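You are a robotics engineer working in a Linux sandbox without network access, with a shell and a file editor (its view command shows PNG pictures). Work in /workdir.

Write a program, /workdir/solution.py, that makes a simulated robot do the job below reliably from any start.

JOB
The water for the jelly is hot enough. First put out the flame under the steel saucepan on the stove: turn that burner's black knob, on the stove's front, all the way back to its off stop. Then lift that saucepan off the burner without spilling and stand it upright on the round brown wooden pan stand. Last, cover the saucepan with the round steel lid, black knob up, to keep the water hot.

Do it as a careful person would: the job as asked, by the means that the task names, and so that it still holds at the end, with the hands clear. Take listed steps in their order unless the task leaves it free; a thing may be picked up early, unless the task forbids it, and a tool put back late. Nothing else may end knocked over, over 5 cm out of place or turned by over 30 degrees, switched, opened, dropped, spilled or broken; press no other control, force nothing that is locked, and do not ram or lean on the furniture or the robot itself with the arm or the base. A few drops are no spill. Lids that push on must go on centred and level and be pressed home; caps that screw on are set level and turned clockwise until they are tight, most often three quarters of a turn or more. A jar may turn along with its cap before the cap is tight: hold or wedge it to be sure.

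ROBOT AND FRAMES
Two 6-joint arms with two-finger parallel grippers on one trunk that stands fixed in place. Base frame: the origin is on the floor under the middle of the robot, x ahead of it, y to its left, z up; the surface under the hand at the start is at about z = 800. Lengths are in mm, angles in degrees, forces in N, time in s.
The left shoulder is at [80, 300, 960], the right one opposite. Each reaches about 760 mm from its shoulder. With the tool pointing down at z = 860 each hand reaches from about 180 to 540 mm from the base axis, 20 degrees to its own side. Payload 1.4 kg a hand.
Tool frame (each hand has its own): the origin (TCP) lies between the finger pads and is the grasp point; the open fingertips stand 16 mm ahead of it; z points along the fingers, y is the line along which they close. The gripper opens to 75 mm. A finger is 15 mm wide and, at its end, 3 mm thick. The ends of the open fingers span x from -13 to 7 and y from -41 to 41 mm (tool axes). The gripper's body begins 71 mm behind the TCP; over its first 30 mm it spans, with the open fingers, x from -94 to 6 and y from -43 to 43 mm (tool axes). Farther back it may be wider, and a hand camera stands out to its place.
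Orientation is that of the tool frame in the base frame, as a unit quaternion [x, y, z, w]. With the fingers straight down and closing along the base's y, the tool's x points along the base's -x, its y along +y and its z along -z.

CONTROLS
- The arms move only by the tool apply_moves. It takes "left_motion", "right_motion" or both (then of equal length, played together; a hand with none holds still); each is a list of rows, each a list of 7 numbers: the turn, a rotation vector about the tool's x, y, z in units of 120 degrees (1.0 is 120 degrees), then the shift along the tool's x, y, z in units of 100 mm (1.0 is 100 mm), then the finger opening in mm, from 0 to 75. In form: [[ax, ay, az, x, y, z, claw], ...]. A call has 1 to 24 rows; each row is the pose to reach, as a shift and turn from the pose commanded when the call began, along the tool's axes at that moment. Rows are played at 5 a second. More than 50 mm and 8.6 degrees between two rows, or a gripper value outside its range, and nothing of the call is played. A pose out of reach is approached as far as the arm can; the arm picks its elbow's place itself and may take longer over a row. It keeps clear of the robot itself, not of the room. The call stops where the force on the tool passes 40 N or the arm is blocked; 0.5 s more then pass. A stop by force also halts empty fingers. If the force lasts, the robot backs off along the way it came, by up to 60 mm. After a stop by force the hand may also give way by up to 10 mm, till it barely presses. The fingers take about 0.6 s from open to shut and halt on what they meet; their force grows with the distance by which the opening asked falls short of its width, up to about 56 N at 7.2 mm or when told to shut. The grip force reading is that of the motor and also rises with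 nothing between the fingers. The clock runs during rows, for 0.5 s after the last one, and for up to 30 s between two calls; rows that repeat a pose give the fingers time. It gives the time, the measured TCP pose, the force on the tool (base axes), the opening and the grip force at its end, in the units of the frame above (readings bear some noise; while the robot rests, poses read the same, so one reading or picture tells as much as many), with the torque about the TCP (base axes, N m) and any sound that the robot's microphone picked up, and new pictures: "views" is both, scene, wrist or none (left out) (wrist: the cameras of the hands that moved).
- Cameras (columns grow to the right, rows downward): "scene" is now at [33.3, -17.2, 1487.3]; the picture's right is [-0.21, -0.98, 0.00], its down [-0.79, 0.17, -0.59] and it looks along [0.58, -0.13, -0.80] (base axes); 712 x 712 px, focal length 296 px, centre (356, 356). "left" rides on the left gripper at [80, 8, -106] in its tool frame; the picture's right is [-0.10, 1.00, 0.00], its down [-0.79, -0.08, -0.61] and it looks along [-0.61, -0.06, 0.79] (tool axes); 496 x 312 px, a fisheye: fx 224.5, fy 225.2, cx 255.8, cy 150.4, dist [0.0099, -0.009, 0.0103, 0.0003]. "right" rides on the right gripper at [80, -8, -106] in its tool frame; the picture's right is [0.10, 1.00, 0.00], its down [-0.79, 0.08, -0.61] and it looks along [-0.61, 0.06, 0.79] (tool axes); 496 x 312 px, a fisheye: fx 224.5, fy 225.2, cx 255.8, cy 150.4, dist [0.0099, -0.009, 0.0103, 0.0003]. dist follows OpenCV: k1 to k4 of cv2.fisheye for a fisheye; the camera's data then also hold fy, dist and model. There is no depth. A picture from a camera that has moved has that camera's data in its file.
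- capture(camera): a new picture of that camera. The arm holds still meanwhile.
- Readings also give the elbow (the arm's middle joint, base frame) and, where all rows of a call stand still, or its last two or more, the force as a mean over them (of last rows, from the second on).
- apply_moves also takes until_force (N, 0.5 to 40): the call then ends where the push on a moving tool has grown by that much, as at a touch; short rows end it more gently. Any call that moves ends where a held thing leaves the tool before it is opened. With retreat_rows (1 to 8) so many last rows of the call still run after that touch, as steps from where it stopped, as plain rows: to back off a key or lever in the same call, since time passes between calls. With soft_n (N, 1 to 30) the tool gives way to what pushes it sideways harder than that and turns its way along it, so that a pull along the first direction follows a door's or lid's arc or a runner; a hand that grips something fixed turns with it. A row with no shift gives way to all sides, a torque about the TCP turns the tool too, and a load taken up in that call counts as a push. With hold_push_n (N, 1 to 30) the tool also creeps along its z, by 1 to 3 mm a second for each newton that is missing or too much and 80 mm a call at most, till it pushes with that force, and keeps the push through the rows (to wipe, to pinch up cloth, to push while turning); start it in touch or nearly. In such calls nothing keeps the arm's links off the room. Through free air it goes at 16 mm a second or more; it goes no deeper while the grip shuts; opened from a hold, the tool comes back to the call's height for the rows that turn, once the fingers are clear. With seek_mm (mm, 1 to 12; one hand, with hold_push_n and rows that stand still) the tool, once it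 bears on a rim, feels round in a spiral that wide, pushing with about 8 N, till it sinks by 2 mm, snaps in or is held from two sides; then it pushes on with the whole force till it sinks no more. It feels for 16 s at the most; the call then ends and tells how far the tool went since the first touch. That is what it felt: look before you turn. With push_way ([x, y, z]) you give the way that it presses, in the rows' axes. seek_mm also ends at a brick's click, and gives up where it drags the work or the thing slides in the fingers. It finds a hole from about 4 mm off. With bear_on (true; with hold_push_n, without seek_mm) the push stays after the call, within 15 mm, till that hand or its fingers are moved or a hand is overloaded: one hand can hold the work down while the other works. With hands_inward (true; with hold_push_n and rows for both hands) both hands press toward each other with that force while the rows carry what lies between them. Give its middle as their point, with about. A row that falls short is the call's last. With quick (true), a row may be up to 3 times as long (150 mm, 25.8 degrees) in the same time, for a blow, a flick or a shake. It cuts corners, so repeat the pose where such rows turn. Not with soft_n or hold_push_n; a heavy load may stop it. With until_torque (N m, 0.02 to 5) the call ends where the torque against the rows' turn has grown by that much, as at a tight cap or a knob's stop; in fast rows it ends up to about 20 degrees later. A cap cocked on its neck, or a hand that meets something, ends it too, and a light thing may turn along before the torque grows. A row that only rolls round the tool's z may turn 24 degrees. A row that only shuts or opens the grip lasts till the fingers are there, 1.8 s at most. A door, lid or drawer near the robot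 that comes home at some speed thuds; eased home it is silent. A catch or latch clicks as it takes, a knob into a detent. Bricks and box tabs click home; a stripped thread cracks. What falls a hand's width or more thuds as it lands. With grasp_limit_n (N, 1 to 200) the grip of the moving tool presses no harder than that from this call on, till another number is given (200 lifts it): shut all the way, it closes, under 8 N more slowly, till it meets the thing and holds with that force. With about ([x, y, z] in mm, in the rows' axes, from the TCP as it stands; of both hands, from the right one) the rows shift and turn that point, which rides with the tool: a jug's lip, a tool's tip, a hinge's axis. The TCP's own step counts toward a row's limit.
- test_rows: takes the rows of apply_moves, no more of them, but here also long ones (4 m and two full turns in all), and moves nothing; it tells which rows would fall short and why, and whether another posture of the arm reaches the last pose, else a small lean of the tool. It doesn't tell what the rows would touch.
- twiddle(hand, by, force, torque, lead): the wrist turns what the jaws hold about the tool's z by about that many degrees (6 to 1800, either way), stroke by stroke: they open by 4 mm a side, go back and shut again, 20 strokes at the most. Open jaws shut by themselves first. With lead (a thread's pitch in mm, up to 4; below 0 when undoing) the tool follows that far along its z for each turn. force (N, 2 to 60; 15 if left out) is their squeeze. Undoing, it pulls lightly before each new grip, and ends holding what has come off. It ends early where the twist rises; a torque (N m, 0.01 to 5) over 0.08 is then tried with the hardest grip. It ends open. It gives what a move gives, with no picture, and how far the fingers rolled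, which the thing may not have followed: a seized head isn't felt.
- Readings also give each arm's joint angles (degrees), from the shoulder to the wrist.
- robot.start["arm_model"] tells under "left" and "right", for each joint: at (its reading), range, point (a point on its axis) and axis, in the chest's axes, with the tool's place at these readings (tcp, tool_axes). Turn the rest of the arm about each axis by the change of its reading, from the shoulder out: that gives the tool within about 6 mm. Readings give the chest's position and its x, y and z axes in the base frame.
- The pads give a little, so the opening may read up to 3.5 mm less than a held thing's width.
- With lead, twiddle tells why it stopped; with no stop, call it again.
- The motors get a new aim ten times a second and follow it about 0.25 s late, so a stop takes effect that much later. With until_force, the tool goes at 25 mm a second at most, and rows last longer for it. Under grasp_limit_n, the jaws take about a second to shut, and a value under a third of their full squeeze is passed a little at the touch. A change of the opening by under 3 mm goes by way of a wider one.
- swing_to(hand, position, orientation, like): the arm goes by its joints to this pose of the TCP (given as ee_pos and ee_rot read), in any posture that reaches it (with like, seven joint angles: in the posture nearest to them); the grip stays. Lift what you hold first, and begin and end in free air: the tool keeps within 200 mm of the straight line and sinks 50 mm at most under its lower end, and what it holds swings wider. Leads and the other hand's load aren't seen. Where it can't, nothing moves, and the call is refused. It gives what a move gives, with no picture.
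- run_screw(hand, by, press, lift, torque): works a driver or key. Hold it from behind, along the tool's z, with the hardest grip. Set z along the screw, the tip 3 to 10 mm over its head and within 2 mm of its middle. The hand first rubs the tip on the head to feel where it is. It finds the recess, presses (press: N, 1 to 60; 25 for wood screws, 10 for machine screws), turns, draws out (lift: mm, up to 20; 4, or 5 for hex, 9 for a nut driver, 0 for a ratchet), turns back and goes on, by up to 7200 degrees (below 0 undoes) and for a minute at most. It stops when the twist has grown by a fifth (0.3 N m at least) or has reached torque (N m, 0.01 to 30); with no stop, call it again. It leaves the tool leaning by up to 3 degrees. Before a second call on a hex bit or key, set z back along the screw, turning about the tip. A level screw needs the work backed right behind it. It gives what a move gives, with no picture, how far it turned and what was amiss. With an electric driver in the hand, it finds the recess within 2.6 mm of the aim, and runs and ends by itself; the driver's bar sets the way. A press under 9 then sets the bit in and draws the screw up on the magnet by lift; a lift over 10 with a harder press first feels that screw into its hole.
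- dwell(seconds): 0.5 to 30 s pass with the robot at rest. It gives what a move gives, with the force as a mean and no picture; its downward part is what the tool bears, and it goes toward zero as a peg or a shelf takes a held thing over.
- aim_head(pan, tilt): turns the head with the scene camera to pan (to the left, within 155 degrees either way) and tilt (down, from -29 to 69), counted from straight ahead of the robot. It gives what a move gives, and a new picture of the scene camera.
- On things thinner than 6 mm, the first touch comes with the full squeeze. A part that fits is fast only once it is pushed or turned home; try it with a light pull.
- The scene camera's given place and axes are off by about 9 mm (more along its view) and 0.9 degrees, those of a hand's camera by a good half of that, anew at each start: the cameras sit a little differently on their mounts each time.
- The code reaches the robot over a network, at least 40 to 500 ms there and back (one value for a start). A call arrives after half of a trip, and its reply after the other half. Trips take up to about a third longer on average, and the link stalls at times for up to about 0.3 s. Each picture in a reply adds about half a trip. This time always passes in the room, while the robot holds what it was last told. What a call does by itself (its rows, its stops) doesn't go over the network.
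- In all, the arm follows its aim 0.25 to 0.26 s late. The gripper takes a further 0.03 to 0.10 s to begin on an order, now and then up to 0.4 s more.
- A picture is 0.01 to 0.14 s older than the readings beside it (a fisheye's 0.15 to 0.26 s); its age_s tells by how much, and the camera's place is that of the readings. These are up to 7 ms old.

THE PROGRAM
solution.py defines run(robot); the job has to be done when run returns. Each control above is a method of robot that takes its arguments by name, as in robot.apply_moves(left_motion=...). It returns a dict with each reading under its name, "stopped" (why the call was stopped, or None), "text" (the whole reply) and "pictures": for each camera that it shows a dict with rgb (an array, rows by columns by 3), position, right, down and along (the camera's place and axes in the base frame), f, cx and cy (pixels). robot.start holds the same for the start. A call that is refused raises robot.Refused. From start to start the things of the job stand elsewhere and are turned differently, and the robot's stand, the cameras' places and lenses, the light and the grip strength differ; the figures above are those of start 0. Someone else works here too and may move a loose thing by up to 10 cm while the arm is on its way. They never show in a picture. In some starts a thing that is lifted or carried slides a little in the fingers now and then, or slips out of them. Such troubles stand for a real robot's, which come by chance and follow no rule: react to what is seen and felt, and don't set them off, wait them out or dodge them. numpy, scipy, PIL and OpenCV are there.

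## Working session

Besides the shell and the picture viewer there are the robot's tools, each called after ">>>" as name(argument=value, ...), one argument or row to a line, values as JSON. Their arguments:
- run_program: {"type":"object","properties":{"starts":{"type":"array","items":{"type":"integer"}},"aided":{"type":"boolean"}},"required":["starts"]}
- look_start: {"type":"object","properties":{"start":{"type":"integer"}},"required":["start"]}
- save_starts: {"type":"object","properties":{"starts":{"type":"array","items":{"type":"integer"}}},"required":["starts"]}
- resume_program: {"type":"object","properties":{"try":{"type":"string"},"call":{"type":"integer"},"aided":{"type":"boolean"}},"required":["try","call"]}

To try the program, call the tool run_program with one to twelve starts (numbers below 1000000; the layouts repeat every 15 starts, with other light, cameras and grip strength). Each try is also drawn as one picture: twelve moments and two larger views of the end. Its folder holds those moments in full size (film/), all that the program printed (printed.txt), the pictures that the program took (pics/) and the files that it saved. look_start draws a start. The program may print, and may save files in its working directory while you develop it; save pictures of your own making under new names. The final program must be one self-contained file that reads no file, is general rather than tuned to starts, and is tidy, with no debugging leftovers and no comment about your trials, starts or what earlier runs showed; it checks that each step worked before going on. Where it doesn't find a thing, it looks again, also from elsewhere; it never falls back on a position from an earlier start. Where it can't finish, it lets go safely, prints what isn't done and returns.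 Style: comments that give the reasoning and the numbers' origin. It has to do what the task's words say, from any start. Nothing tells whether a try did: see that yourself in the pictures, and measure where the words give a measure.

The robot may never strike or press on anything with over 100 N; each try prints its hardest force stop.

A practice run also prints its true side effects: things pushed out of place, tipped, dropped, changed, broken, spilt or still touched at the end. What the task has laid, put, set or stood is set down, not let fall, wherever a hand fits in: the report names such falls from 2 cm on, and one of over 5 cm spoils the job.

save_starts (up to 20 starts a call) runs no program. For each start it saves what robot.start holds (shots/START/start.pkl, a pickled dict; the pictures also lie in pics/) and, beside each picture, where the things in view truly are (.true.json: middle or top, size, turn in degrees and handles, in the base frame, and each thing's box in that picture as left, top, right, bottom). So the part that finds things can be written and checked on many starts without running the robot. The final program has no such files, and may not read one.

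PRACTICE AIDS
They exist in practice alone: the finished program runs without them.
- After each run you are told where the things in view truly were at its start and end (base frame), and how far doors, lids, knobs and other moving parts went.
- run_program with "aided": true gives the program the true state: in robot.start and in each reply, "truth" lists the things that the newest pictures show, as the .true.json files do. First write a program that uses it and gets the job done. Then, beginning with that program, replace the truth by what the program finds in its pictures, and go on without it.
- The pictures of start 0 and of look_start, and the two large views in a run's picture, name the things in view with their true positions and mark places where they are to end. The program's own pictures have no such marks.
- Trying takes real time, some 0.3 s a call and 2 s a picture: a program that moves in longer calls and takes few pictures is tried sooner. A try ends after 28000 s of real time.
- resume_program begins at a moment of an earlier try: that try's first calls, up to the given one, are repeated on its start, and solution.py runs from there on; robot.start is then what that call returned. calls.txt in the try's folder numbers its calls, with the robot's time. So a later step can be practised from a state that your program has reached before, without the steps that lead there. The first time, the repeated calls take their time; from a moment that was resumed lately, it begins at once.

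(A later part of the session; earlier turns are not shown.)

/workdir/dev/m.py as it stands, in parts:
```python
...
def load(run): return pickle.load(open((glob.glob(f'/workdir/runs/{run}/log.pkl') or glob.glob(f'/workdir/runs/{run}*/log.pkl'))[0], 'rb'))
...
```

```bash
cd /workdir/dev; cat job.py
```

```text
# ---------------------------------------------------------------- getting ready

class Known:
    """What the steps have found out and hand on. Places are as the head sees them."""
    burner = None  # the pan's rim on the burner
    stand = None  # the stand, which the pan later hides
    heading = None  # of the pan's handle on the stand
    rim = None  # the pan's rim on the stand


def calibrate(arm):
    """Find where the hand's camera truly sits, from its own fingers against the pale wall."""
    for height, yaw in (300, -10), (360, 15):
        arm.swing((np.array([400, 330 * arm.sign, COUNTER + height]), pointing(15, yaw * arm.sign)))
        place, tool = arm.pose
        support, (seen, _) = arm.look().find(fingers_model(arm.gap), arm.pose, grid(*[(15, 1.5)] * 3), tries=1)[0]
        note('      eye', (seen - place) @ tool, round(support, 2))  #DEV
        if support > 0.6:
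            arm.eye_error = (seen - place) @ tool
            break
    arm.park()


def get_ready(rig, known):
    for arm in rig.arms:
        calibrate(arm)


# ---------------------------------------------------------------- the knob

KNOB_ROLL = 30  # to either side; the wrist has no room for more at every place of the knob


def hand_at_knob(knob, back, roll=0.0, up=0.0):
    """Pitched by 42 degrees, the camera below the hand clears the counter and faces the knob squarely."""
    spin = turn(X * roll)
    return knob + spin @ [-back, 0, up], spin @ pointing(42)


def turn_knob(arm, knob, angle):
    """One stroke toward off, for a pointer `angle` degrees from it. Tells whether it ran on past the stop."""
    # The shutting fingers turn the bar to their own roll, so they never start beyond the pointer.
    first = -np.clip(angle, 0, KNOB_ROLL)
    arm.move(hand_at_knob(knob, 55, first), within=3)
    # The bar tapers and sheds the fingers, so they take it at its root, 19 mm before the base.
    for back in (35, 19, 19):
        knob, _ = see_knob(arm, knob)
        arm.move(hand_at_knob(knob, back, first), within=2)
    # The robot may take the bar's turning between the fingers for a slip; the pointer will tell what came of it.
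    with suppress(Failed):
        # 12 N turns the knob, and lets the fingers slide round it at the stop instead of forcing that.
        arm.grip(0, 12)
    note('      knob gap', arm.gap, 'at', (arm.pose[0] - knob))  #DEV
    place, tool = arm.aim
    with suppress(Failed):
        spins = [turn(X * roll) for roll in np.arange(5, KNOB_ROLL - first + 1, 5)]
        arm.play([(knob + spin @ (place - knob), spin @ tool) for spin in spins])
    tp('left burner knob')  #DEV
    last, gap = first + turn_vector(arm.pose[1] @ tool.T)[0], arm.gap
    note('      knob last', round(last), gap)  #DEV
    arm.grip(75)
    arm.move(hand_at_knob(knob, 55, last), hand_at_knob(knob, 55, 0, 10))
    # From further than 60 degrees the fingers hold the bar by its corners and leave it short of the stop.
    return angle <= 60 and last > 15 and gap > 12


def put_out_flame(rig, known):
    """Turn the knob before the pan's burner to its off stop."""
    _, known.burner = rig.survey(pan=find_pan)
    knob = at_height(known.burner - KNOB_BEFORE_BURNER * X, KNOB_HEIGHT)
    # The arm needs room where a stroke begins, for there it has to be exact.
    arm = max(rig.arms, key=lambda arm: arm.room(*[hand_at_knob(knob, 10, roll) for roll in (-KNOB_ROLL, 0, 10)]))
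    arm.swing(hand_at_knob(knob, 160, 0, 110))
    arm.move(hand_at_knob(knob, 105, 0, 35))
    knob, angle = see_knob(arm, knob)
    for _ in range(6):
        past_stop = turn_knob(arm, knob, angle)
        before, (knob, angle) = angle, see_knob(arm, knob)
        # The pointer is read within about 4 degrees. If it reads a little more but has not yielded, it is home too.
        if past_stop and (angle <= 4 or before - 2 <= angle <= 10):
            break
    else:
        raise Failed("the knob does not come to its off stop")
    arm.move(hand_at_knob(knob, 160, 0, 110))
    arm.park()


# ---------------------------------------------------------------- the pan

# N m a degree. The three wrist joints are soft, and they yield a little more than they read.
STIFFNESS = np.radians([80, 80, 80, 9, 9, 9])
STAND_MARGIN = 12  # by so much the stand is wider all round than the pan's foot
LAST_HEADING = -87  # of the handle on the stand; any further, and the hand's wide side comes over the stove's knobs


def hand_at_handle(pan, back=0.0):
    """From behind, one finger above the handle and one below, so that their length bears the pan's leverage."""
    tool = pan[1] @ HANDLE_AXES @ np.c_[-Y, Z, -X]
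    # 10 mm short of the middle leaves 18 between the handle's end and the gripper's body.
    return pan[0] + pan[1] @ HANDLE_MIDDLE + tool @ [8, 0, -10 - back], tool


class HeldPan:
    """The pan in the hand. A state is (x, y and z of its rim, its turn since the grip, the share of it borne)."""

    def __init__(self, arm, pan, hand):
        self.arm, self.pan, self.hand = arm, pan, hand
        self.state = np.r_[pan[0], 0, 0]

    def pan_at(self, state):
        return state[:3], turn(Z * state[3]) @ self.pan[1]

    def hand_at(self, state):
        spin = turn(Z * state[3])
        return state[:3] + spin @ (self.hand[0] - self.pan[0]), spin @ self.hand[1]

    def raised(self, by):
        return np.r_[self.state[:3] + by * Z, self.state[3], 1]

    def levers(self, state, joints):
        """The lever of the pan's weight about each joint, in mm."""
        _, points, axes = self.arm.forward(joints)
        place, tilt = self.pan_at(state)
        return (np.cross(place + tilt @ PAN_WEIGHT_AT - points, -Z) * axes).sum(axis=1)

    def resting_state(self, place, turns=range(-30, 131, 3)):
        """The turn with which the wrist bears the pan most easily at a place.

        With a lever of about 300 mm it sags so far that the robot takes the arm for blocked.
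        """
        options, joints = [], self.arm.solve(self.hand)
        for turned in turns:
            state = np.r_[place, turned, 1]
            solved = self.arm.solve(self.hand_at(state), joints)
            if solved is not None and not LAST_HEADING < bearing(self.pan_at(state)[1][:, 0]) < 0:
                joints = solved
                room = min((joints - self.arm.low).min(), (self.arm.high - joints).min())
                options.append((abs(self.levers(state, joints)[3:]).max() + 8 * max(0, 10 - room), turned))
        if not options:
            raise Failed("the stand is out of reach with the pan")
        note('      resting', place, min(options))  #DEV
        return np.r_[place, min(options)[1], 1]

    def carry(self, *legs):
        """Through (state, rows) in one go, commanding each joint as much too far as the weight bends it back."""
        aims, joints = [], self.arm.joints
        if self.state[4] == 0:  # first take up the weight
            legs = (self.raised(0), 3), *legs
        for goal, rows in legs:
            # Three rows to gather and lose speed keep the water calm.
            for share in ease(rows, 3 if rows > 6 else 1):
                state = self.state + (goal - self.state) * share
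                solved = self.arm.solve(self.hand_at(state), joints)
                joints = joints if solved is None else solved
                torques = PAN_WEIGHT * state[4] * self.levers(state, joints) / 1000
                aims.append(self.arm.forward(joints - torques / STIFFNESS)[0])
            self.state = goal
        try:
            self.arm.play(aims, step=49.9)
        except Failed as trouble:
            # The wrist cannot hold the pan where it has stopped, so it goes on to a place where it can.
            print("While carrying the pan,", trouble)
            stop = self.arm.trail[-1][-1][0]
            if self.arm.gap >= 8:
                self.arm.play(aims[np.argmin([np.linalg.norm(place - stop) for place, _ in aims]):], step=49.9)
        note('      state', self.state); tp()  #DEV
        if self.arm.gap < 8:
            raise Failed("the pan has slipped out of the fingers")

    def set_down(self, place):
        """Lower the pan and hand its weight over gradually, so that the hand does not spring up when it opens."""
        there = np.r_[place, self.state[3], 1]
        self.carry((there, 10), (there * [1, 1, 1, 1, 0], 10))


def take_pan(arm, pan):
    """Feel the way onto the handle by sight. Returns the pan in the hand."""
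    arm.opening = 70
    arm.swing(hand_at_handle(pan, 150))
    view, pan = see_pan(arm, pan, turned=20)
    if flame_shows(view, pan):
        raise Failed("the flame still burns", back_to=put_out_flame)
    # The fingertips reach the handle's end at 70 mm.
    for back in (95, 45, 0):
        arm.move(hand_at_handle(pan, back), within=4)
        _, pan = see_pan(arm, pan)
        note('      pan in tool', (pan[0] + pan[1] @ HANDLE_MIDDLE - arm.pose[0]) @ arm.pose[1], turn_vector(pan[1] @ turn(Z * 180)))  #DEV
    arm.move(hand_at_handle(pan), within=3)
    if not 10 < arm.grip(0) < 18:  # the handle is 14 mm thick
        raise Failed("the fingers have missed the handle")
    note('      pan in tool', (pan[0] + pan[1] @ HANDLE_MIDDLE - arm.pose[0]) @ arm.pose[1]); tp()  #DEV
    return HeldPan(arm, pan, arm.pose)


def lower_pan(rig, held, goal, shift):
    """From the halt until the head sees the rim at `goal`. `shift` leads from the head's view to the hand's."""
    for _ in range(3):
        held.carry((held.resting_state(goal + shift + 45 * Z, held.state[3] + np.arange(-21, 22, 3)), 14))
        view = rig.look()
        rim = find_pan(view, STAND_TOP + 45, near(goal, 60))
        note('      rim at hover', None if rim is None else rim - goal)  #DEV
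        if rim is not None:
            shift[:2] = (held.state[:3] - rim)[:2]
        held.set_down(goal + shift)
        view = rig.look()
        rim = find_pan(view, STAND_TOP, near(goal, 60))
        note('      rim down', None if rim is None else rim - goal)  #DEV
        if rim is None or apart(rim, goal) < STAND_MARGIN:
            break
        shift[:2] = (held.state[:3] - rim)[:2]
    return view


def carry_pan(rig, known, held, start):
    """From `start`, its rim as the head saw it, onto the stand; a second time if that has been moved meanwhile."""
    shift = held.state[:3] - start
    for _ in range(2):
        # The first halt is high and behind the stand, so that the head sees both. The wrist cannot bear the
        # pan at rest over the burner, so lift and swing are one call, whose 24 rows reach up to y = 180.
        behind = np.array([known.stand[0] + 45, min(known.stand[1] - 25, 180), BURNER_TOP + PAN_HEIGHT + 60])
        held.carry((held.raised(60), 3), (held.resting_state(behind + shift), 17))
        known.stand = follow_stand(rig.look(), known.stand, behind)
        goal = at_height(known.stand, STAND_TOP + PAN_HEIGHT)
        view = lower_pan(rig, held, goal, shift)
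        # Under the pan so little of the stand shows that its place is up to 30 mm off.
        if apart(follow_stand(view, known.stand, goal), goal) < 40:
            return


def leave_pan(rig, known, arm):
    """Let go of the handle and see where the pan stands."""
    known.heading = bearing(-arm.pose[1][:, 2])
    arm.grip(70)
    tp()  #DEV
    arm.back_off(90)
    arm.park()
    _, known.rim = rig.survey(pan=lambda view: find_pan(view, STAND_TOP, near(known.stand)))
    note('      rim at end', known.rim - known.stand); tp(); tp('wooden pan stand')  #DEV


def locate_pan(view, known):
    """On the burner, or where an earlier attempt has left it."""
    rim = find_pan(view)
    if rim is None and known.heading is not None:
        rim = find_pan(view, STAND_TOP, FRONT_OF_COUNTER)
    return rim


def move_pan(rig, known):
    """Stand the pan in the middle of its stand."""
    arm = rig.right  # the handle then swings to the right, away from the things on the counter
    view, rim = rig.survey(pan=lambda view: locate_pan(view, known))
    on_burner = rim[2] > BURNER_TOP
    pan = rim, turn(Z * (180 if on_burner else known.heading))  # on the stove the handle points to the cook
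    if on_burner:
        view, known.stand = rig.survey(stand=find_stand)
        plan = HeldPan(arm, pan, hand_at_handle(pan))
        pan_to_be = plan.pan_at(plan.resting_state(at_height(known.stand, STAND_TOP + PAN_HEIGHT)))
        known.heading, lid = bearing(pan_to_be[1][:, 0]), find_lid(view)
        if lid is not None and plan_cover(rig, known, lid, pan_to_be).rating < 0:
            lay_lid_aside(rig, known, view, lid, pan, pan_to_be)
    held = take_pan(arm, pan)
    carry_pan(rig, known, held, rim)
    leave_pan(rig, known, arm)
    # A pan that hung aslant in the fingers shifts as it settles. Taken where it stands, it hangs level.
    if apart(known.rim, known.stand) > STAND_MARGIN:
        held = take_pan(arm, (known.rim, turn(Z * known.heading)))
        lower_pan(rig, held, at_height(known.stand, known.rim[2]), held.state[:3] - known.rim)
        leave_pan(rig, known, arm)
    if apart(known.rim, known.stand) > 20:
        raise Failed("the pan does not stand in the middle of its stand")


# ---------------------------------------------------------------- the lid

# Balls that take in the hand (x, y, z and radius in the tool frame): fingers, body, wrist and camera.
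HAND = np.array([[-10, 0, -25, 40], [-20, 0, -86, 50], [-62, 0, -86, 50], [-30, 0, -150, 50], [-90, 0, -166, 45],
                 [-44, 0, -240, 50], [40, 0, -106, 20], [80, 0, -106, 28]])
# The robot's shoulders and the edge of their base, as far out as test_rows keeps the hand's camera from them.
BODY = np.array([[60, y, 945, 69] for y in (-300, 300)] + [[145, y, 835, 15] for y in range(-450, 451, 20)])
LID_IN_HAND = np.array([-2, 0, 6])  # the knob's head so near the fingertips keeps them 4 mm off the steel
LID_OPENING = 60
LID_CARRIED = STAND_TOP + 115 + 35 - LID_EDGE  # its edge 35 mm above the tip of the pan's handle


def hand_at_lid(knob, tool, back=0.0):
    return knob - tool @ (LID_IN_HAND + back * Z), tool


def obstacles(known, pan):
    """Balls for what the hand must keep off: the pan's handle and rim, the stove's edge and knobs, the robot."""
    stove = at_height(known.burner - (STOVE_BEFORE_BURNER - 15) * X, STOVE_TOP - 15)
    points = np.r_[handle_line(pan), pan[0] + arc(60, -15, count=16)[0], stove + np.outer(range(-500, 131, 30), Y)]
    knobs = at_height(known.burner - (KNOB_BEFORE_BURNER + 5) * X, KNOB_HEIGHT) - np.outer([0, KNOB_SPACING], Y)
    return np.r_[np.c_[points, np.full(len(points), 15)], np.c_[knobs, [25, 25]], BODY]


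def clearance(hand, balls):
    own = hand[0] + HAND[:, :3] @ hand[1].T
    return (np.linalg.norm(own[:, None] - balls[:, :3], axis=2) - HAND[:, 3:] - balls[:, 3]).min()


# Over 0, the rating says that the hand keeps 10 mm off all obstacles and that no joint is at its end.
Plan = namedtuple("Plan", "rating arm tool tool_there")


def rate_hands(rig, balls, way):
    """For each arm and pitch, the best rating and tool axes along a way (the knob's places from the lowest up)."""
    def rate(arm, pitch, yaw):
        outward = unit(at_height(way[0] - arm.points[0], 0))
        tool = pointing(pitch, bearing(outward) + yaw)
        poses = [hand_at_lid(way[0], tool, back) for back in (100, 50)] + [hand_at_lid(knob, tool) for knob in way]
        gap = min(clearance(pose, balls) for pose in poses)
        # 25 mm further out, as the head's places are that uncertain.
        room = arm.room(*[(place + 25 * outward, tool) for place, _ in poses[2:]])
        # The steeper the hand, the further the camera below it stays from the counter.
        return (min(room, gap - 10, 20) if room >= 0 else -100) - abs(yaw) / 10 + min(0, pitch - 55) / 2, tool

    return {(arm, pitch): max((rate(arm, pitch, yaw) for yaw in (0, -20, 20, -40, 40)), key=lambda rated: rated[0])
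            for arm in rig.arms for pitch in range(40, 76, 5)}


def best_plan(here, there):
    """Arm and pitch are the same at both ends of the lid's way, so that the lid stays level."""
    plan = max((Plan(min(here[key][0], there[key][0]), key[0], here[key][1], there[key][1]) for key in here),
               key=lambda plan: plan.rating)
    note('      plan', round(plan[0]), plan[1].side, [(round(angle_between(t[:, 2], Z) - 90), round(bearing(t[:, 2]))) for t in plan[2:]])  #DEV
    return plan


def way_up(known, lid, pan):
    """The knob's way to carrying height: flat out from under the stove's knobs, then low from under the handle."""
    if lid[2] > pan[0][2]:
        return [lid, at_height(lid, LID_CARRIED)]
    # The knobs stand out by 25 mm from their base, and 25 more are for the head's errors.
    deepest = known.burner[0] - KNOB_BEFORE_BURNER - 50 - LID_RADIUS
    free = np.array([min(lid[0], deepest), lid[1], lid[2]])
    places = free + grid((150, 10), (150, 10))[:, :3]
    to_handle = np.linalg.norm((places[:, None] - handle_line(pan))[..., :2], axis=2).min(axis=1)
    to_pan = np.linalg.norm((places - pan[0])[:, :2], axis=1)
    clear = (places[:, 0] <= deepest) & (to_handle > LID_RADIUS + 50) & (to_pan > LID_RADIUS + 95)
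    out = min(places[clear], key=lambda place: apart(place, free), default=free)
    # While the pan is on the stove, only flat things lie in the way.
    top = LID_CARRIED if pan[0][2] < BURNER_TOP else LID_ON_COUNTER + 70
    return [lid, free + 4 * Z, free + 30 * Z, out + 30 * Z, at_height(out, top)]


def plan_cover(rig, known, lid, pan):
    way_there = [pan[0] + LID_OVER_RIM * Z, at_height(pan[0], LID_CARRIED)]
    return best_plan(*[rate_hands(rig, obstacles(known, pan), way) for way in (way_up(known, lid, pan), way_there)])


def grip_lid(arm, lid, tool):
    """Close on the knob of a lid that the hand has just seen. Returns the lid's pose in the tool frame."""
    if np.linalg.norm(hand_at_lid(lid[0], tool)[0] - arm.pose[0]) > 3:
        arm.move(hand_at_lid(lid[0], tool), within=2)
    if not 24 < arm.grip(0, 30) < 34:  # the head is 30 mm wide
        raise Failed("the fingers have missed the lid's knob")
    place, tool = arm.pose
    return (lid[0] - place) @ tool, tool.T @ lid[1]


def lift_lid(arm, way, tool):
    """Take the lid by sight and lift it along its way. Returns its pose as it lay, and in the tool frame."""
    arm.opening = LID_OPENING
    arm.swing(hand_at_lid(way[0] + 15 * Z, tool, 100))
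    lid = see_level(arm, "lid", LID_MODEL, (way[0], UPRIGHT), reach=48)
    for back in (45, 15, 0):
        arm.move(hand_at_lid(lid[0], tool, back), within=2)
        lid = see_level(arm, "lid", LID_MODEL, lid)
    note('      lid in tool', (lid[0] - arm.pose[0]) @ arm.pose[1], lid[1][:, 2] * 57); tp('saucepan lid')  #DEV
    held = grip_lid(arm, lid, tool)
    arm.move(*[hand_at_lid(knob + lid[0] - way[0], tool) for knob in way[1:]])
    return lid, see_lid_in_hand(arm, held)


def lay_lid(arm, held, seat, tool):
    """From above onto `seat`, a pose for the lid, however it has come to sit in the fingers."""
    for up in (35, 10, 0):
        if up > 0:
            held = see_lid_in_hand(arm, held)
            note('      held', held[0], angle_between(held[1][:, 2], tool.T @ Z)); tp('saucepan lid')  #DEV
        level = leaning(seat[1][:, 2], tool @ held[1][:, 2]) @ tool
        arm.move((seat[0] + up * Z - level @ held[0], level), within=3 if up > 10 else 1.5, step=12)
    tp('saucepan lid')  #DEV
    arm.grip(LID_OPENING)
    tp('saucepan lid')  #DEV


def lay_lid_aside(rig, known, view, lid, pan, pan_to_be):
    """Lay the lid on the nearest bare spot from which the hand can later take it to the pan, if there is one."""
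    bare = bare_counter(view)
    disc = np.concatenate([arc(radius)[0] for radius in range(10, LID_RADIUS + 16, 5)])
    # Between the counter's front edge, 495 mm before the burner, and the stove's knobs.
    spots = [np.array([known.burner[0] - x, y, LID_ON_COUNTER]) for x in (345, 385) for y in range(-560, 561, 20)]
    way, balls = way_up(known, lid, pan), obstacles(known, pan)
    here = rate_hands(rig, balls, way)
    for spot in sorted(spots, key=lambda spot: apart(spot, lid)):
        covered = at_height(spot, COUNTER) + disc
        covered = covered[np.linalg.norm((covered - lid)[:, :2], axis=1) > LID_RADIUS + 16]  # not the lid itself
        if min(apart(spot, point) for point in handle_line(pan_to_be)) < 110 or apart(spot, pan_to_be[0]) < 200:
            continue
        if not bare(covered).all():
            continue
        way_there = way_up(known, spot, pan)
        rating, arm, tool, tool_there = best_plan(here, rate_hands(rig, balls, way_there))
        if rating > 0 and plan_cover(rig, known, spot, pan_to_be).rating > 5:
            note('      aside', spot)  #DEV
            seen, held = lift_lid(arm, way, tool)
            shift = seen[0] - lid
            arm.move(*[hand_at_lid(knob + shift, tool_there) for knob in way_there[:2:-1]])
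            lay_lid(arm, held, (spot + shift, UPRIGHT), tool_there)
            arm.back_off(60)
            arm.park()
            return


def turn_handle_away(rig, known, lid, pan):
    """Turn the pan on its stand, if that gives the hand a better way to the lid."""
    def rate(by):
        turned = pan[0], turn(Z * by) @ pan[1]
        room = rig.right.room(hand_at_handle(turned), hand_at_handle(turned, 90))
        if by != 0 and (room < 3 or known.heading + by > LAST_HEADING):
            return -np.inf
        return plan_cover(rig, known, lid, turned).rating - abs(by) / 5

    by = max((0, -15, 15, -30, -45), key=rate)
    note('      turn by', by)  #DEV
    if by != 0:
        held = take_pan(rig.right, pan)
        middle = held.state[:3] + at_height(known.stand - pan[0], 0)
        # The stand takes back half of the weight on the way, so the wrist bears the rest at any turn.
        held.carry((np.r_[middle, by, 0.5], 14), (np.r_[middle, by, 0], 6))
        leave_pan(rig, known, rig.right)


def see_seat(arm, rim, tool):
    """The lid will hide the pan from the hand, so the empty hand first goes to see where the lid belongs."""
    arm.opening = LID_OPENING
    arm.swing(hand_at_lid(rim + (LID_OVER_RIM + 30) * Z, tool, 80))
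    seen = see_level(arm, "pan's rim", rim_model, (rim, UPRIGHT), reach=48)
    for up in (35, 10):
        arm.move(hand_at_lid(seen[0] + (LID_OVER_RIM + up) * Z, tool), within=3)
        seen = see_level(arm, "pan's rim", rim_model, seen)
        note('      seat', seen[0], seen[1][:, 2] * 57)  #DEV
    return seen[0] + LID_OVER_RIM * seen[1][:, 2], seen[1]


def cover_pan(rig, known):
    """Lay the lid on the pan, flat and in the middle."""
    def on_pan(view):
        return find_lid(view, known.rim[2] + LID_OVER_RIM, near(known.rim, 70))

    def on_counter(view):
        return find_lid(view, pan=known.rim)

    view = rig.look()
    askew = on_pan(view) if on_counter(view) is None else None
    if askew is not None:  # from an earlier attempt; it hides the rim
        pan = known.rim, turn(Z * known.heading)
        lay_lid_aside(rig, known, view, askew, pan, pan)
    for last in (False, True):
        _, rim, lid = rig.survey(pan=lambda view: find_pan(view, STAND_TOP, near(known.rim)), lid=on_counter)
        if apart(rim, known.stand) > 25:
            raise Failed("the pan is no longer on its stand", back_to=move_pan)
        pan = rim, turn(Z * known.heading)
        rating, arm, tool, tool_there = plan_cover(rig, known, lid, pan)
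        if rating >= 0 or last:
            break
        turn_handle_away(rig, known, lid, pan)
    # Up to this rating the hand would at worst brush the handle, which then just turns the pan a little.
    if rating < -35:
        raise Failed("the hand cannot get at the lid")
    seat = see_seat(arm, rim, tool_there)
    _, held = lift_lid(arm, way_up(known, lid, pan), tool)
    moved = find_pan(rig.look(), STAND_TOP, near(rim))
    note('      pan meanwhile', None if moved is None else moved - rim)  #DEV
    if moved is not None and apart(moved, rim) > 12:
        raise Failed("the pan has been moved")
    arm.move(hand_at_lid(seat[0] + (LID_CARRIED - LID_OVER_RIM - rim[2]) * Z, tool_there))
    for last in (False, False, True):
        lay_lid(arm, held, seat, tool_there)
        lid = see_level(arm, "lid", LID_MODEL, seat)
        note('      laid', lid[0] - seat[0], angle_between(lid[1][:, 2], seat[1][:, 2]))  #DEV
        # From about 5 mm off the middle, the lid's skirt rides on the rim.
        if apart(lid[0], seat[0]) < 4 or last:
            break
        held = grip_lid(arm, lid, tool_there)
        arm.move(hand_at_lid(lid[0] + 35 * Z, tool_there))
    arm.back_off(60)
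    arm.park()
    _, lid = rig.survey(lid=on_pan)
    note('      lid at end', lid - rim); tp('saucepan lid'); tp()  #DEV
    if apart(lid, rim) > 15:
        raise Failed("the lid does not lie in the middle of the pan")


# ---------------------------------------------------------------- the job

STEPS = {put_out_flame: "putting out the flame", move_pan: "standing the pan on its stand",
         cover_pan: "covering the pan"}


def run(robot):
    rig, known = Rig(robot), Known()
    steps, mishaps = [get_ready, *STEPS], 0
    step = 0
    while step < len(steps):
        try:
            steps[step](rig, known)
            step += 1
        except (Failed, robot.Refused) as trouble:
            print("Mishap:", trouble)
            note('MISHAP', trouble)  #DEV
            for arm in rig.arms:
                if not arm.parked:
                    arm.withdraw()
            step = steps.index(getattr(trouble, "back_to", None) or steps[step])
            mishaps += 1
            if mishaps == 6:
                print("Not done:", "; ".join(STEPS[left] for left in steps[max(step, 1):]))
                return
    print("Done: the flame is out, and the pan stands covered on its stand.")
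```

```bash
cd /workdir/dev; cat see.py things.py rec.py
```

```text
# ---------------------------------------------------------------- finding outlines in pictures
#
# A thing is found by laying its outline into a picture and moving it until it lies on edges.
# An outline is a list of parts (kind, points, tangents) in the thing's own frame, running
# anticlockwise as the camera sees it. The kind tells how the inside differs from the outside.
# A model is a function that gives the outline as seen from an eye, also in the thing's frame.

# The step from outside to inside that makes a plain edge: grey levels, for "brown" per cent of warmth.
PLAIN_STEP = {"bright": 15, "line": 15, "dark": -6, "black": -15, "brown": 5}


def arc(radius, z=0.0, first=0.0, last=360.0, count=48):
    """A level circle, or its part from one bearing to another."""
    angle = np.radians(np.linspace(first, last, count, endpoint=False))[:, None]
    outward = np.cos(angle) * X + np.sin(angle) * Y
    return radius * outward + z * Z, np.cross(Z, outward) * np.sign(last - first)


def lines(ends, count=12):
    first, last = np.moveaxis(np.asarray(ends, float), 1, 0)[:, :, None]
    points = first + (last - first) * np.linspace(0, 1, count)[:, None]
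    return points.reshape(-1, 3), np.repeat(unit(last - first)[:, 0], count, axis=0)


def silhouette(corners, eye, count=48):
    """The outline of a convex body."""
    rays = corners - eye
    ahead = unit(rays.mean(axis=0))
    right = unit(np.cross(ahead, Z))
    flat = rays @ np.c_[right, np.cross(ahead, right)] / (rays @ ahead)[:, None]
    ring = cv2.convexHull(flat.astype(np.float32), clockwise=True, returnPoints=False)[:, 0]
    ring = np.r_[ring, ring[0]]
    way = np.r_[0, np.cumsum(np.linalg.norm(np.diff(flat[ring], axis=0), axis=1))]
    side, share = np.divmod(np.interp((np.arange(count) + 0.5) / count * way[-1], way, range(len(ring))), 1)
    first, last = corners[ring[side.astype(int)]], corners[ring[side.astype(int) + 1]]
    return first + (last - first) * share[:, None], unit(last - first)


def grid(*spans):
    """Changes of a pose, given as (reach to either side, step) for shifts along and turns about x, y and z."""
    ticks = [step * np.arange(-(reach // step), reach // step + 1) for reach, step in spans]
    return np.stack(np.meshgrid(*ticks, *[[0.0]] * (6 - len(spans))), axis=-1).reshape(-1, 6)


def changed(pose, change):
    """A pose shifted and turned in its own axes; also for many changes at once."""
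    return (pose[0] + change[..., :3] @ pose[1].T,
            pose[1] @ Rotation.from_rotvec(change[..., 3:], degrees=True).as_matrix())


class View:
    """A picture with its camera."""

    def __init__(self, picture, eye_error=0.0):
        self.camera = picture
        self.eye = np.array(picture["position"]) - eye_error
        self.axes = np.array([picture["right"], picture["down"], picture["along"]])
        self.rgb = cv2.GaussianBlur(picture["rgb"].astype(np.float32), (0, 0), 0.7)
        self.grey = self.rgb.mean(axis=2)
        # Red against blue, in per cent of the brightness, so that shade and glare change it little.
        red, _, blue = cv2.split(cv2.GaussianBlur(self.rgb, (0, 0), 0.8))
        self.warmth = 100 * (red - blue) / (red + blue + 20)

    def project(self, points):
        camera = self.camera
        x, y, z = np.moveaxis((points - self.eye) @ self.axes.T, -1, 0)
        if camera.get("model") == "fisheye":
            off_axis = np.hypot(x, y) + 1e-9
            angle = np.arctan2(off_axis, z)
            scale = angle * np.polyval([*camera["dist"][::-1], 1], angle ** 2) / off_axis
        else:
            scale = 1 / z
        return np.stack([camera["cx"] + camera["f"] * x * scale,
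                         camera["cy"] + camera.get("fy", camera["f"]) * y * scale], axis=-1)

    def read(self, image, pixels):
        """An image's values between its pixels; NaN outside it."""
        return map_coordinates(image, [pixels[..., 1], pixels[..., 0]], order=1, cval=np.nan)

    def at(self, image, points):
        return self.read(image, self.project(points))

    def rings(self, image, centre, *radii):
        """An image's values on level circles, as far as they are in view."""
        values = self.at(image, np.concatenate([centre + arc(radius)[0] for radius in radii]))
        return np.nan_to_num(values, nan=np.nanmedian(values) if np.isfinite(values).any() else 1.0)

    def trace(self, points, tangents, pose):
        """Where a part of an outline lies in the picture, and its outward normals there."""
        place, axes = pose[0][..., None, :], np.swapaxes(pose[1], -1, -2)
        pixels = self.project(place + points @ axes)
        along = unit(self.project(place + (points + tangents) @ axes) - pixels)
        return pixels, np.stack([-along[..., 1], along[..., 0]], axis=-1)

    def contrast(self, kind, pixels, normals):
        """How much an edge of this kind shows at these places; 1 is a plain one."""
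        image = self.warmth if kind == "brown" else self.grey
        inner, outer = self.read(image, pixels - 1.5 * normals), self.read(image, pixels + 1.5 * normals)
        if kind == "line":  # brighter than both sides, and more than a mere step between them
            inner, outer = self.read(image, pixels), (inner + outer) / 2 + abs(inner - outer) / 4
        return np.nan_to_num((inner - outer) / PLAIN_STEP[kind])

    def outline(self, model, pose):
        return model((self.eye - pose[0]) @ pose[1])

    def search(self, model, pose, changes, tries=3, distance=20):
        """The few changed poses, some way apart, at which most of the outline lies on edges."""
        outline, scores = self.outline(model, pose), []
        for part in np.array_split(changes, len(changes) // 2000 + 1):
            poses = changed(pose, part)
            scores.append(sum(np.tanh(self.contrast(kind, *self.trace(points, tangents, poses))).sum(axis=1)
                              for kind, points, tangents in outline))
        scores = np.concatenate(scores)
        for _ in range(tries):
            best = changes[np.argmax(scores)]
            yield changed(pose, best)
            scores[np.linalg.norm(changes - best, axis=1) < distance] = -np.inf

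    def shows(self, model, place):
        """The share of an upright outline that lies on edges at this place, give or take 4 mm."""
        pose = next(self.search(model, (place, UPRIGHT), grid((4, 2), (4, 2))))
        return np.mean([np.tanh(self.contrast(kind, *self.trace(points, tangents, pose))).mean()
                        for kind, points, tangents in self.outline(model, pose)])

    def edges(self, outline, pose, reach):
        """The edge within `reach` pixels of each point of an outline, with its normal and a weight."""
        steps, found = np.linspace(-reach, reach, 25)[:, None], []
        for kind, points, tangents in outline:
            pixels, normals = self.trace(points, tangents, pose)
            contrast = self.contrast(kind, pixels + steps[..., None] * normals, normals)
            best = np.argmax(contrast * (1 - 0.3 * (steps / reach) ** 2), axis=0)
            weight = np.tanh(contrast[best, range(len(best))].clip(0)) * (abs(steps[best, 0]) < reach)
            found.append((points, pixels + steps[best] * normals, normals, weight))
        return [np.concatenate(column) for column in zip(*found)]

    def fit(self, model, pose, slack, reaches):
        """Pull a model onto the edges near it; it may turn by about `slack` degrees.

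        Returns the share of the outline that then lies on an edge, and the pose.
        """
        spread = np.r_[30, 30, 30, np.ones(3) * slack]

        def misfit(numbers):
            place, axes = changed(pose, numbers * spread)
            return ((self.project(place + points @ axes.T) - pixels) * normals).sum(axis=1)

        numbers, fitted = np.zeros(6), pose
        for reach in reaches:
            points, pixels, normals, weight = self.edges(self.outline(model, fitted), fitted, reach)
            numbers = least_squares(lambda numbers: np.r_[weight * misfit(numbers), 0.5 * numbers],
                                    numbers, loss="cauchy", f_scale=max(0.7, reach / 4), max_nfev=15).x
            fitted = changed(pose, numbers * spread)
        return float(np.mean(weight * (abs(misfit(numbers)) < 1))), fitted

    def find(self, model, pose, changes, slack=0.0, reaches=(4, 2.5, 1.5, 1.5), **options):
        """Support and pose of the likely places of a model, the best first."""
        fits = [self.fit(model, rough, slack, reaches) for rough in self.search(model, pose, changes, **options)]
        return sorted(fits, key=lambda fit: -fit[0])


# ---------------------------------------------------------------- the things
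#
# The sizes are those of this kitchen's things, measured in the cameras' pictures.

BURNER_TOP, STAND_TOP = COUNTER + 112, COUNTER + 13
STOVE_TOP, STOVE_BEFORE_BURNER = COUNTER + 80, 170
KNOB_HEIGHT, KNOB_BEFORE_BURNER, KNOB_SPACING = COUNTER + 56, 180, 355
KNOB_AXES = np.c_[-Y, Z, -X]  # z out of the stove's front

# The pan's frame: the origin in the middle of its rim, x toward the handle, z up.
PAN_HEIGHT = 80
PAN_WEIGHT, PAN_WEIGHT_AT = 8.4, np.array([8, 0, -42])  # N with the water, from the joints' sag
HANDLE_MIDDLE, HANDLE_AXES = np.array([150, 0, 14]), turn(Y * -14)

# The lid's frame: the origin in the middle of its knob's head, z up.
LID_RADIUS, LID_EDGE = 78, -26
LID_ON_COUNTER, LID_OVER_RIM = COUNTER + 28, 26


def handle_points(along, across=0.0, up=0.0):
    return HANDLE_MIDDLE + np.stack(np.broadcast_arrays(along, across, up), axis=-1) @ HANDLE_AXES.T


def handle_line(pan):
    """Points along the middle of the handle, in the base frame."""
    return pan[0] + handle_points(np.arange(-75, 61, 15)) @ pan[1].T


def ring_model(kind, radius, z=0.0):
    return lambda eye: [(kind, *arc(radius, z))]


LID_MODEL = ring_model("bright", LID_RADIUS, LID_EDGE)


def rim_model(eye):
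    """From close by, the pan's rim is a bright bead, 3.8 mm thick, with an edge to either side."""
    points, tangents = arc(71.5, -1.9)
    across = 1.9 * unit(np.cross(points - eye, tangents))
    return [("bright", points + across, tangents), ("bright", points - across, -tangents)]


def fingers_model(gap):
    """The lower and upper edge of each finger's tip, in the tool frame."""
    y = gap / 2
    edges = np.array([[[6, y + 6.5, -10], [6, y + 2, 14]], [[-1, y, 14], [-23, y, -10]]])
    return lambda eye: [("black", *lines(np.r_[edges, edges[:, ::-1] * [1, -1, 1]]))]


def pan_body_model(eye):
    """The pan from beside its handle: far rim, wall under the near rim, copper foot and both flanks."""
    front = bearing(eye)
    left, right = (turn(Z * (front + side * np.degrees(np.arccos(66 / np.hypot(*eye[:2]))))) @ X * 66
                   for side in (-1, 1))
    return [("line", *arc(72, 0, front + 85, front + 290, 16)),
            ("dark", *arc(72, -2, front + 10, front - 75, 12)),
            ("brown", *arc(60, -67, front + 60, front - 68, 16)),
            ("dark", *lines([[left - 8 * Z, left - 55 * Z], [right - 55 * Z, right - 20 * Z]], 8))]


def pan_model(eye):
    """With the handle, a rounded bar that narrows at its end. That end tells the most, so it counts extra."""
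    around = np.radians(np.arange(15, 360, 30))
    across, up = (np.sign(part) * abs(part) ** 0.5 / 2 for part in (np.cos(around), np.sin(around)))
    corners = np.concatenate([handle_points(along, width * across, thickness * up)
                              for along, width, thickness in ((-55, 28, 13.5), (45, 30, 13.7), (60, 20, 11.6))])
    end = lines([[handle_points(60, 9.5, -4), handle_points(60, 9.5, 4)]], 10)
    return pan_body_model(eye) + [("dark", *silhouette(corners, eye)), ("black", *end)]


# ---------------------------------------------------------------- seen from the head
#
# These places are up to 30 mm off, but alike for things that lie near each other.

FRONT_OF_COUNTER = np.array([450, 0]), (190, 520)  # where the arms reach: middle and half sizes
TOP_OF_STOVE = np.array([790, 0]), (170, 520)


def near(place, reach=130):
    """An area that takes in a thing which someone has moved by up to 100 mm."""
    return place, (reach, reach)


def round_things(view, model, height, area, least=0.55):
    """Places of level circles at this height, the plainest first."""
    start, shifts = area[0], grid(*[(reach, 4) for reach in area[1]])
    for support, (place, _) in view.find(model, (at_height(start, height), UPRIGHT), shifts, tries=8, distance=30):
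        # The fit takes the distance from the size; the known height tells it better and checks the size.
        scale = (height - view.eye[2]) / (place[2] - view.eye[2])
        if support > least and abs(scale - 1) < 0.07:
            yield view.eye + (place - view.eye) * scale


def find_pan(view, foot=BURNER_TOP, area=TOP_OF_STOVE):
    """The rim is a bright line. Gives its middle."""
    return next(round_things(view, ring_model("line", 72), foot + PAN_HEIGHT, area), None)


def brown_discs(view, area):
    """Warmer in colour than the counter. Half of the outline will do, so the pan may hide the rest."""
    return round_things(view, ring_model("brown", 73), STAND_TOP, area, least=0.45)


def find_stand(view):
    """A brown disc that is even inside but for a shadow, which a plate of fruit is not."""
    for place in brown_discs(view, FRONT_OF_COUNTER):
        dark, light = np.percentile(view.rings(view.grey, place, 5, 20, 40, 60), (5, 95))
        cold, warm = np.percentile(view.rings(view.warmth, place, 5, 20, 40, 60), (10, 90))
        outside = np.median(view.rings(view.warmth, place, 90))
        if light < 3.3 * dark and warm - cold < 12 and (warm + cold) / 2 > outside + 2.5:
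            return place
    return None


def follow_stand(view, stand, rim):
    """Where the stand is now, or its last place if it is hidden. The pan's mouth at `rim` may look brown, too."""
    mouth = view.eye + (rim - view.eye) * (STAND_TOP - view.eye[2]) / (rim[2] - view.eye[2])
    place = next((place for place in brown_discs(view, near(stand)) if apart(place, mouth) > 30), stand)
    note('      stand', place - stand)  #DEV
    return place


def find_lid(view, height=LID_ON_COUNTER, area=FRONT_OF_COUNTER, pan=None):
    """A bright disc with a darker knob over its middle, not to be mixed up with the open pan. Gives the knob."""
    for place in round_things(view, ring_model("bright", LID_RADIUS + 1), height + LID_EDGE, area):
        knob, steel = place - LID_EDGE * Z, np.percentile(view.rings(view.grey, place, 40, 60), 25)
        bright = steel > 1.6 * np.median(view.rings(view.grey, place, 95))
        if bright and view.shows(ring_model("black", 15), knob) > 0.7 and (pan is None or apart(place, pan) > 120):
            return knob
    return None


def bare_counter(view):
    """A test of points on the counter: grain and glare change by less than 4 grey levels a pixel, edges by more."""
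    colours = cv2.GaussianBlur(view.rgb, (0, 0), 1.2)
    slope = np.hypot(*np.gradient(colours, axis=(0, 1))).max(axis=2)
    return lambda points: view.at(slope, points) < 4


# ---------------------------------------------------------------- seen from a hand
#
# These poses share the errors of the arm's readings, so they are right for the hand that saw them.

def see(arm, name, finder):
    """Look with a hand's camera; if the thing does not show, once more from further back."""
    for last in (False, True):
        view = arm.look()
        pose = finder(view)
        if pose is not None:
            return view, pose
        if not last:
            arm.back_off(30)
    raise Failed(f"the {arm.side} hand does not see the {name}")


def best_pose(fits, least):
    support, pose = fits[0]
    note('      fit', [round(f[0], 2) for f in fits])  #DEV
    return pose if support > least else None


def read_pointer(view, centre):
    """How many degrees the knob's pointer is from off (straight down), or None."""
    angles = np.arange(-32, 144)
    spin = np.radians(angles)[:, None, None]
    rays = np.linspace(16.5, 21, 6)[:, None] * (-Z * np.cos(spin) - Y * np.sin(spin))
    light = view.at(view.grey, centre + rays).mean(axis=1)
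    # It is a thin pale mark: brighter than the knob 12 degrees to either side.
    peak = np.nan_to_num(light[12:-12] - np.maximum(light[:-24], light[24:]))
    note('      knob', centre - TRUTH.get('left burner knob', {}).get('centre', centre), angles[12 + peak.argmax()], round(peak.max()), 'true', TRUTH.get('left burner knob', {}).get('now'))  #DEV
    return angles[12 + peak.argmax()] if peak.max() > 4 else None


def see_knob(arm, guess):
    """The middle of the knob's round base, and its pointer's angle."""
    def finder(view):
        shifts = grid((60, 2.5), (40, 2.5), (36, 12))
        base = best_pose(view.find(ring_model("dark", 22.5), (guess, KNOB_AXES), shifts, distance=15), 0.72)
        angle = None if base is None else read_pointer(view, base[0])
        return None if angle is None else (base[0], angle)

    return see(arm, "knob", finder)[1]


def see_pan(arm, guess, turned=3):
    """First the body, then the handle, which may be `turned` by so many degrees from the guess."""
    def finder(view):
        _, body = view.find(pan_body_model, guess, grid((36, 12), (48, 4), (60, 3)), slack=3)[0]
        body = body[0], leaning(body[1][:, 2], guess[1][:, 2]) @ guess[1]
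        turns = grid((0, 1), (0, 1), (0, 1), (3, 3), (6, 0.5), (turned, 1))
        return best_pose(view.find(pan_model, body, turns, slack=3, distance=3), 0.58)

    return see(arm, "pan's handle", finder)


def flame_shows(view, pan):
    """Whether the gap under the near half of the pan's foot is deep blue."""
    front = bearing((view.eye - pan[0]) @ pan[1])
    gap = np.concatenate([arc(55, -PAN_HEIGHT - depth, front - 60, front + 60)[0] for depth in (4, 8, 12)])
    note('      flame', np.mean(view.at(view.warmth, pan[0] + gap @ pan[1].T) < -28))  #DEV
    return np.mean(view.at(view.warmth, pan[0] + gap @ pan[1].T) < -28) > 0.2


def level_fits(view, model, guess, changes):
    """Fits of a round thing. It may tip, but not spin, which would let its points slide along the outline."""
    return view.find(model, guess, changes, slack=(6, 6, 0), reaches=(12, 8, 5, 3, 2, 1.5), distance=10)


def see_level(arm, name, model, guess, reach=16):
    """A round thing that lies about level below the hand, within `reach` mm of the guess."""
    changes = grid((reach, reach / 12), (reach, reach / 12), (reach / 2, reach / 8))
    return see(arm, name, lambda view: best_pose(level_fits(view, model, guess, changes), 0.58))[1]


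def see_lid_in_hand(arm, held):
    """The lid's pose in the tool frame. Gripped by its round knob, it can tip and slide."""
    view = arm.look()
    if arm.gap < 8:
        raise Failed("the lid has slipped out of the fingers")
    place, tool = arm.pose
    guess = place + tool @ held[0], tool @ held[1]
    lid = best_pose(level_fits(view, LID_MODEL, guess, grid((8, 4), (8, 4), (12, 4), (28, 4), (28, 4))), 0.5)
    return held if lid is None else ((lid[0] - place) @ tool, tool.T @ lid[1])


# ---- dev recorder
import pickle, sys, traceback
np.set_printoptions(precision=1, suppress=True, linewidth=200)
LOG = []; TRUTH = {}; DEV = []
def note(*a):
    if not DEV: DEV.append(open('dev.txt', 'w'))
    print(*a, file=DEV[0], flush=True)
def tp(name='steel saucepan'):
    t = TRUTH.get(name)
    if not t: return
    if name == 'steel saucepan':
        h = np.array(t['handles'][0]); note('       TRUE pan axis', (h - turn(Z * (t['yaw'] + 2.3)) @ X * 150)[:2], 'handle', h, 'tilt', t['tilt'], 'yaw', t['yaw'], 'z', t['foot_top_z'])
    else: note('       TRUE', name, *[t[k] for k in ('centre', 'tilt', 'foot_top_z', 'now') if k in t])
class Rec:
    def __init__(s, robot):
        s.r = robot; s.start = robot.start; s.Refused = robot.Refused
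        s.keep('start', {}, robot.start, '')
    def keep(s, name, kw, rep, who):
        for t in rep.get('truth') or []: TRUTH[t['name']] = t
        LOG.append(dict(name=name, kw=kw, rep=rep, who=who))
        h = kw.get('hand') or ('left' if 'left_motion' in kw else 'right' if 'right_motion' in kw else None)
        line = f"{len(LOG)-1:3d} t={rep.get('t')} {who} {name}"
        if h:
            line += f" {h[0]}{len(kw.get(h+'_motion', []))} p={rep[h+'_ee_pos']} gap={rep[h+'_finger_gap']} F={rep[h+'_wrist_force']}"
        if rep.get('pictures'): line += ' PIC'
        if rep.get('stopped'): line += ' STOP ' + rep['stopped'][:110]
        for k in rep:
            if 'sound' in k or 'hear' in k: line += f' {k}={rep[k]}'
        note(line)
    def __getattr__(s, name):
        def f(**kw):
            rep = getattr(s.r, name)(**kw)
            st = [fr.name for fr in traceback.extract_stack()[:-1]]
            st = [n for n in st[st.index('run') + 1:] if n not in ('run', 'call', 'play', 'look', 'arrive', '<lambda>')]
            s.keep(name, kw, rep, '>'.join(st))
            return rep
        return f
_run = run
def run(robot):
    try: _run(Rec(robot))
    finally: pickle.dump(LOG, open('log.pkl', 'wb'))
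```

```bash
cd /workdir/dev; cat show.sh; cat brief.py; sh show.sh 020_start31 | cut -c1-260 | tail -60
```

```text
# compact dev log
awk '/STOP/ || /sound/ || !/^ *[0-9]+ t=/ {sub(/^ +/,""); print n": "$0} /^ *[0-9]+ t=/ {n=$1}' /workdir/runs/$1/dev.txt | cut -c1-150
# one line per run: key measures
import sys,re,glob,os
for d in sorted(glob.glob(f'/workdir/runs/{sys.argv[1]}_*'),key=lambda d:int(d.split('start')[-1])):
    t=open(d+'/dev.txt').read(); g=lambda p:re.findall(p,t); c=lambda x:re.sub(r'\s+',' ',x).replace('[ ','[')
    fits=[float(x) for x in g(r'fit \[([\d.]+)')]
    print(os.path.basename(d)[4:],'eye',g(r'eye .*\] ([\d.]+)'),'strokes',len(g('knob gap')),'minfit',sorted(fits)[:2],'aside',[c(x) for x in g(r'aside (.*)')],'plan',g(r'plan (.*)')[-1:],'hover',[c(x) for x in g(r'rim at hover (.*)')],'end',[c(x) for x in g(r'rim at end (.*)')],'laid',[c(x)[:22] for x in g(r'laid (.*)')],'lid',[c(x) for x in g(r'lid at end (.*)')],g('MISHAP (.*)'),g('STOP (.*)'))
3: eye [ 6.5  7.1 -9.1] 0.9
7: eye [-3.9  1.7  4.9] 0.79
13: fit [0.96, 0.59, 0.46]
13: knob [ 3.1  1.  -2.6] 88 32 true 90.0
16: fit [0.9, 0.63, 0.57]
16: knob [ 3.7  0.7 -1.7] 89 30 true 90.0
18: fit [0.82, 0.63, 0.47]
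18: knob [ 3.4  1.5 -1.5] 88 45 true 90.0
20: fit [0.84, 0.51, 0.51]
20: knob [ 3.1  2.2 -1.2] 88 39 true 90.0
22: knob gap 38.0 at [-19.1  -0.5  -0.9]
23: TRUE left burner knob [579.0, 3.0, 856.0] 32.3
23: knob last 28 38.0
26: fit [0.89, 0.74, 0.6]
26: knob [ 3.1  1.2 -0.3] 31 33 true 32.1
28: fit [0.85, 0.64, 0.63]
28: knob [ 3.4  0.6 -0.9] 30 42 true 32.1
32: fit [0.86, 0.6, 0.52]
32: knob [ 3.2  1.4 -0.8] 29 41 true 32.1
35: fit [0.64, 0.6, 0.6]
37: fit [0.92, 0.54, 0.45]
37: knob [ 1.8  0.6 -1.2] 31 39 true 32.1
41: knob gap 21.8 at [-20.5  -1.   -2.3]
42: TRUE left burner knob [579.0, 3.0, 856.0] -0.0
42: knob last 27 31.3
45: fit [0.91, 0.55, 0.51]
45: knob [2.5 1.  0.2] -2 39 true -0.0
50: resting [354.2 -10.8 893. ] (np.float64(198.4265670198987), 66)
50: plan 18 right [(55, 37), (55, 45)]
52: fit [0.79, 0.78, 0.77]
52: flame 0.0
55: fit [0.82, 0.82, 0.8]
55: pan in tool [ -6.1   1.6 101.8] [-3.1  2.5 -1.3]
57: fit [0.83, 0.82, 0.72]
57: pan in tool [-5.7  5.3 53.2] [-2.5  2.3 -1.7]
61: fit [0.84, 0.74, 0.72]
61: pan in tool [-6.4  0.8  8.1] [-2.   2.4 -2.3]
65: pan in tool [-7.7  1.1 10. ]
65: TRUE pan axis [765.8  -0.1] handle [ 616.    7. 1006.] tilt 0 yaw 175.0 z [912.0, 1028.0]
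65: resting [ 386.2  -44.6 1037.5] (np.float64(175.41593234767095), 57)
66: state [ 386.2  -44.6 1037.5   57.     1. ]
66: TRUE pan axis [380.5 -38.2] handle [ 293. -160. 1059.] tilt 4 yaw -128.0 z [949.0, 1087.0]
67: stand [-0.4  0.2 -0. ]
67: resting [340.8 -19.5 923.5] (np.float64(202.7962249616714), np.float64(66.0))
68: state [340.8 -19.5 923.5  66.    1. ]
68: TRUE pan axis [341.7 -17.2] handle [ 272. -150.  949.] tilt 6 yaw -120.0 z [835.0, 979.0]
69: rim at hover [-12.6  -3.2  45. ]
70: state [353.3 -16.3 878.5  66.    0. ]
70: TRUE pan axis [352.  -13.4] handle [ 280. -145.  907.] tilt 0 yaw -121.0 z [813.0, 929.0]
71: rim down [5.4 2.  0. ]
71: stand [-2.3 -0.   0. ]
72: TRUE pan axis [352.  -14.4] handle [ 280. -146.  907.] tilt 0 yaw -121.0 z [813.0, 928.0]
73: MISHAP the right arm cannot reach its goal
78: MISHAP it found no way there; nothing moved
82: MISHAP it found no way there; nothing moved
86: MISHAP it found no way there; nothing moved
90: MISHAP it found no way there; nothing moved
94: MISHAP it found no way there; nothing moved
```

```bash
cd /workdir/dev; grep -E '^ *(7[0-9]|8[0-3]) t=' ../runs/020_start31/dev.txt | cut -c1-220; cat ../runs/020_start31/printed.txt | head -20; python3 - <<'E'
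import pickle, numpy as np
L=pickle.load(open('/workdir/runs/020_start31/log.pkl','rb'))
for i in range(70,79):
    r=L[i]['rep']; print(i,L[i]['name'],r['right_joint angles'],r['right_ee_pos'], r.get('right_elbow'))
    for k in r:
        if 'reach' in k: print('   ',k,r[k])
    print('   ', r['text'][:420].replace('\n',' | '))
print(L[0]['rep']['arm_model']['right']['range'])
E
```

```text
 70 t=112.1 move_pan>carry_pan>lower_pan>set_down>carry apply_moves r20 p=[273.7, -154.7, 905.0] gap=13.6 F=[-1.4, -3.5, 4.0]
 71 t=None move_pan>carry_pan>lower_pan capture PIC
 72 t=114.5 move_pan>leave_pan>grip apply_moves r3 p=[275.2, -154.8, 902.1] gap=69.9 F=[0.1, -0.7, 0.5]
 73 t=115.9 move_pan>leave_pan>back_off>move apply_moves r4 p=[253.6, -198.6, 911.9] gap=69.9 F=[1.5, 9.6, -5.1]
 74 t=117.3 withdraw>grip apply_moves r3 p=[253.5, -198.6, 911.8] gap=69.9 F=[0.2, 6.5, -2.5]
 75 t=118.3 withdraw>back_off>move apply_moves r4 p=[253.5, -198.6, 911.8] gap=69.9 F=[0.3, 7.0, -1.9]
 76 t=119.2 withdraw>park>swing>move apply_moves r4 p=[253.5, -198.6, 911.8] gap=69.9 F=[1.1, 5.7, -3.4]
 77 t=120.8 withdraw>park>swing swing_to r0 p=[267.7, -505.6, 1001.2] gap=69.9 F=[-4.3, 3.3, -4.4]
 78 t=None move_pan>survey capture PIC
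 79 t=123.5 withdraw>grip apply_moves r3 p=[268.0, -506.9, 1002.8] gap=69.9 F=[-2.0, 2.7, -2.4]
 80 t=125.0 withdraw>back_off>move apply_moves r4 p=[244.9, -484.2, 1083.3] gap=69.9 F=[-0.6, 1.7, -3.7]
 81 t=126.2 withdraw>park>swing swing_to r0 p=[270.0, -510.8, 1008.9] gap=69.9 F=[0.4, -1.9, 2.8]
 82 t=None move_pan>survey capture PIC
 83 t=128.9 withdraw>grip apply_moves r3 p=[269.9, -510.4, 1007.7] gap=69.9 F=[-0.9, -0.9, 1.2]
Mishap: the right arm cannot reach its goal
While withdrawing, the right arm cannot reach its goal
Mishap: it found no way there; nothing moved
Mishap: it found no way there; nothing moved
Mishap: it found no way there; nothing moved
Mishap: it found no way there; nothing moved
Mishap: it found no way there; nothing moved
Not done: standing the pan on its stand; covering the pan
70 apply_moves [-5.6, -0.5, 0.0, 168.8, -39.3, 25.7, 55.2] [273.7, -154.7, 905.0] [78.1, -302.0, 1224.1]
    t: 112.1 | left_ee_pos: [271.5, 512.2, 1004.6] | left_ee_rot: [-0.374, 0.901, 0.085, 0.202] | left_wrist_force: [2.1, 0.9, 0.1] | left_moment: [0.05, -0.04, 0.05] | left_finger_gap: 75.1 | left_gripper_force: 0.1 | left_joint angles: [-44.9, -7.6, 0.0, 107.1, 55.2, 90.3, 0.1] | left_elbow: [48.9, 289.0, 1222.0] | right_ee_pos: [273.7, -154.7, 905.0] | right_ee_rot: [0.19, 0.775, 0.588, 0.129] | right_wrist_force: [-1.4, -3.5, 4.0] | right_mTraceback (most recent call last):
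  File "<stdin>", line 4, in <module>
KeyError: 'right_joint angles'
```

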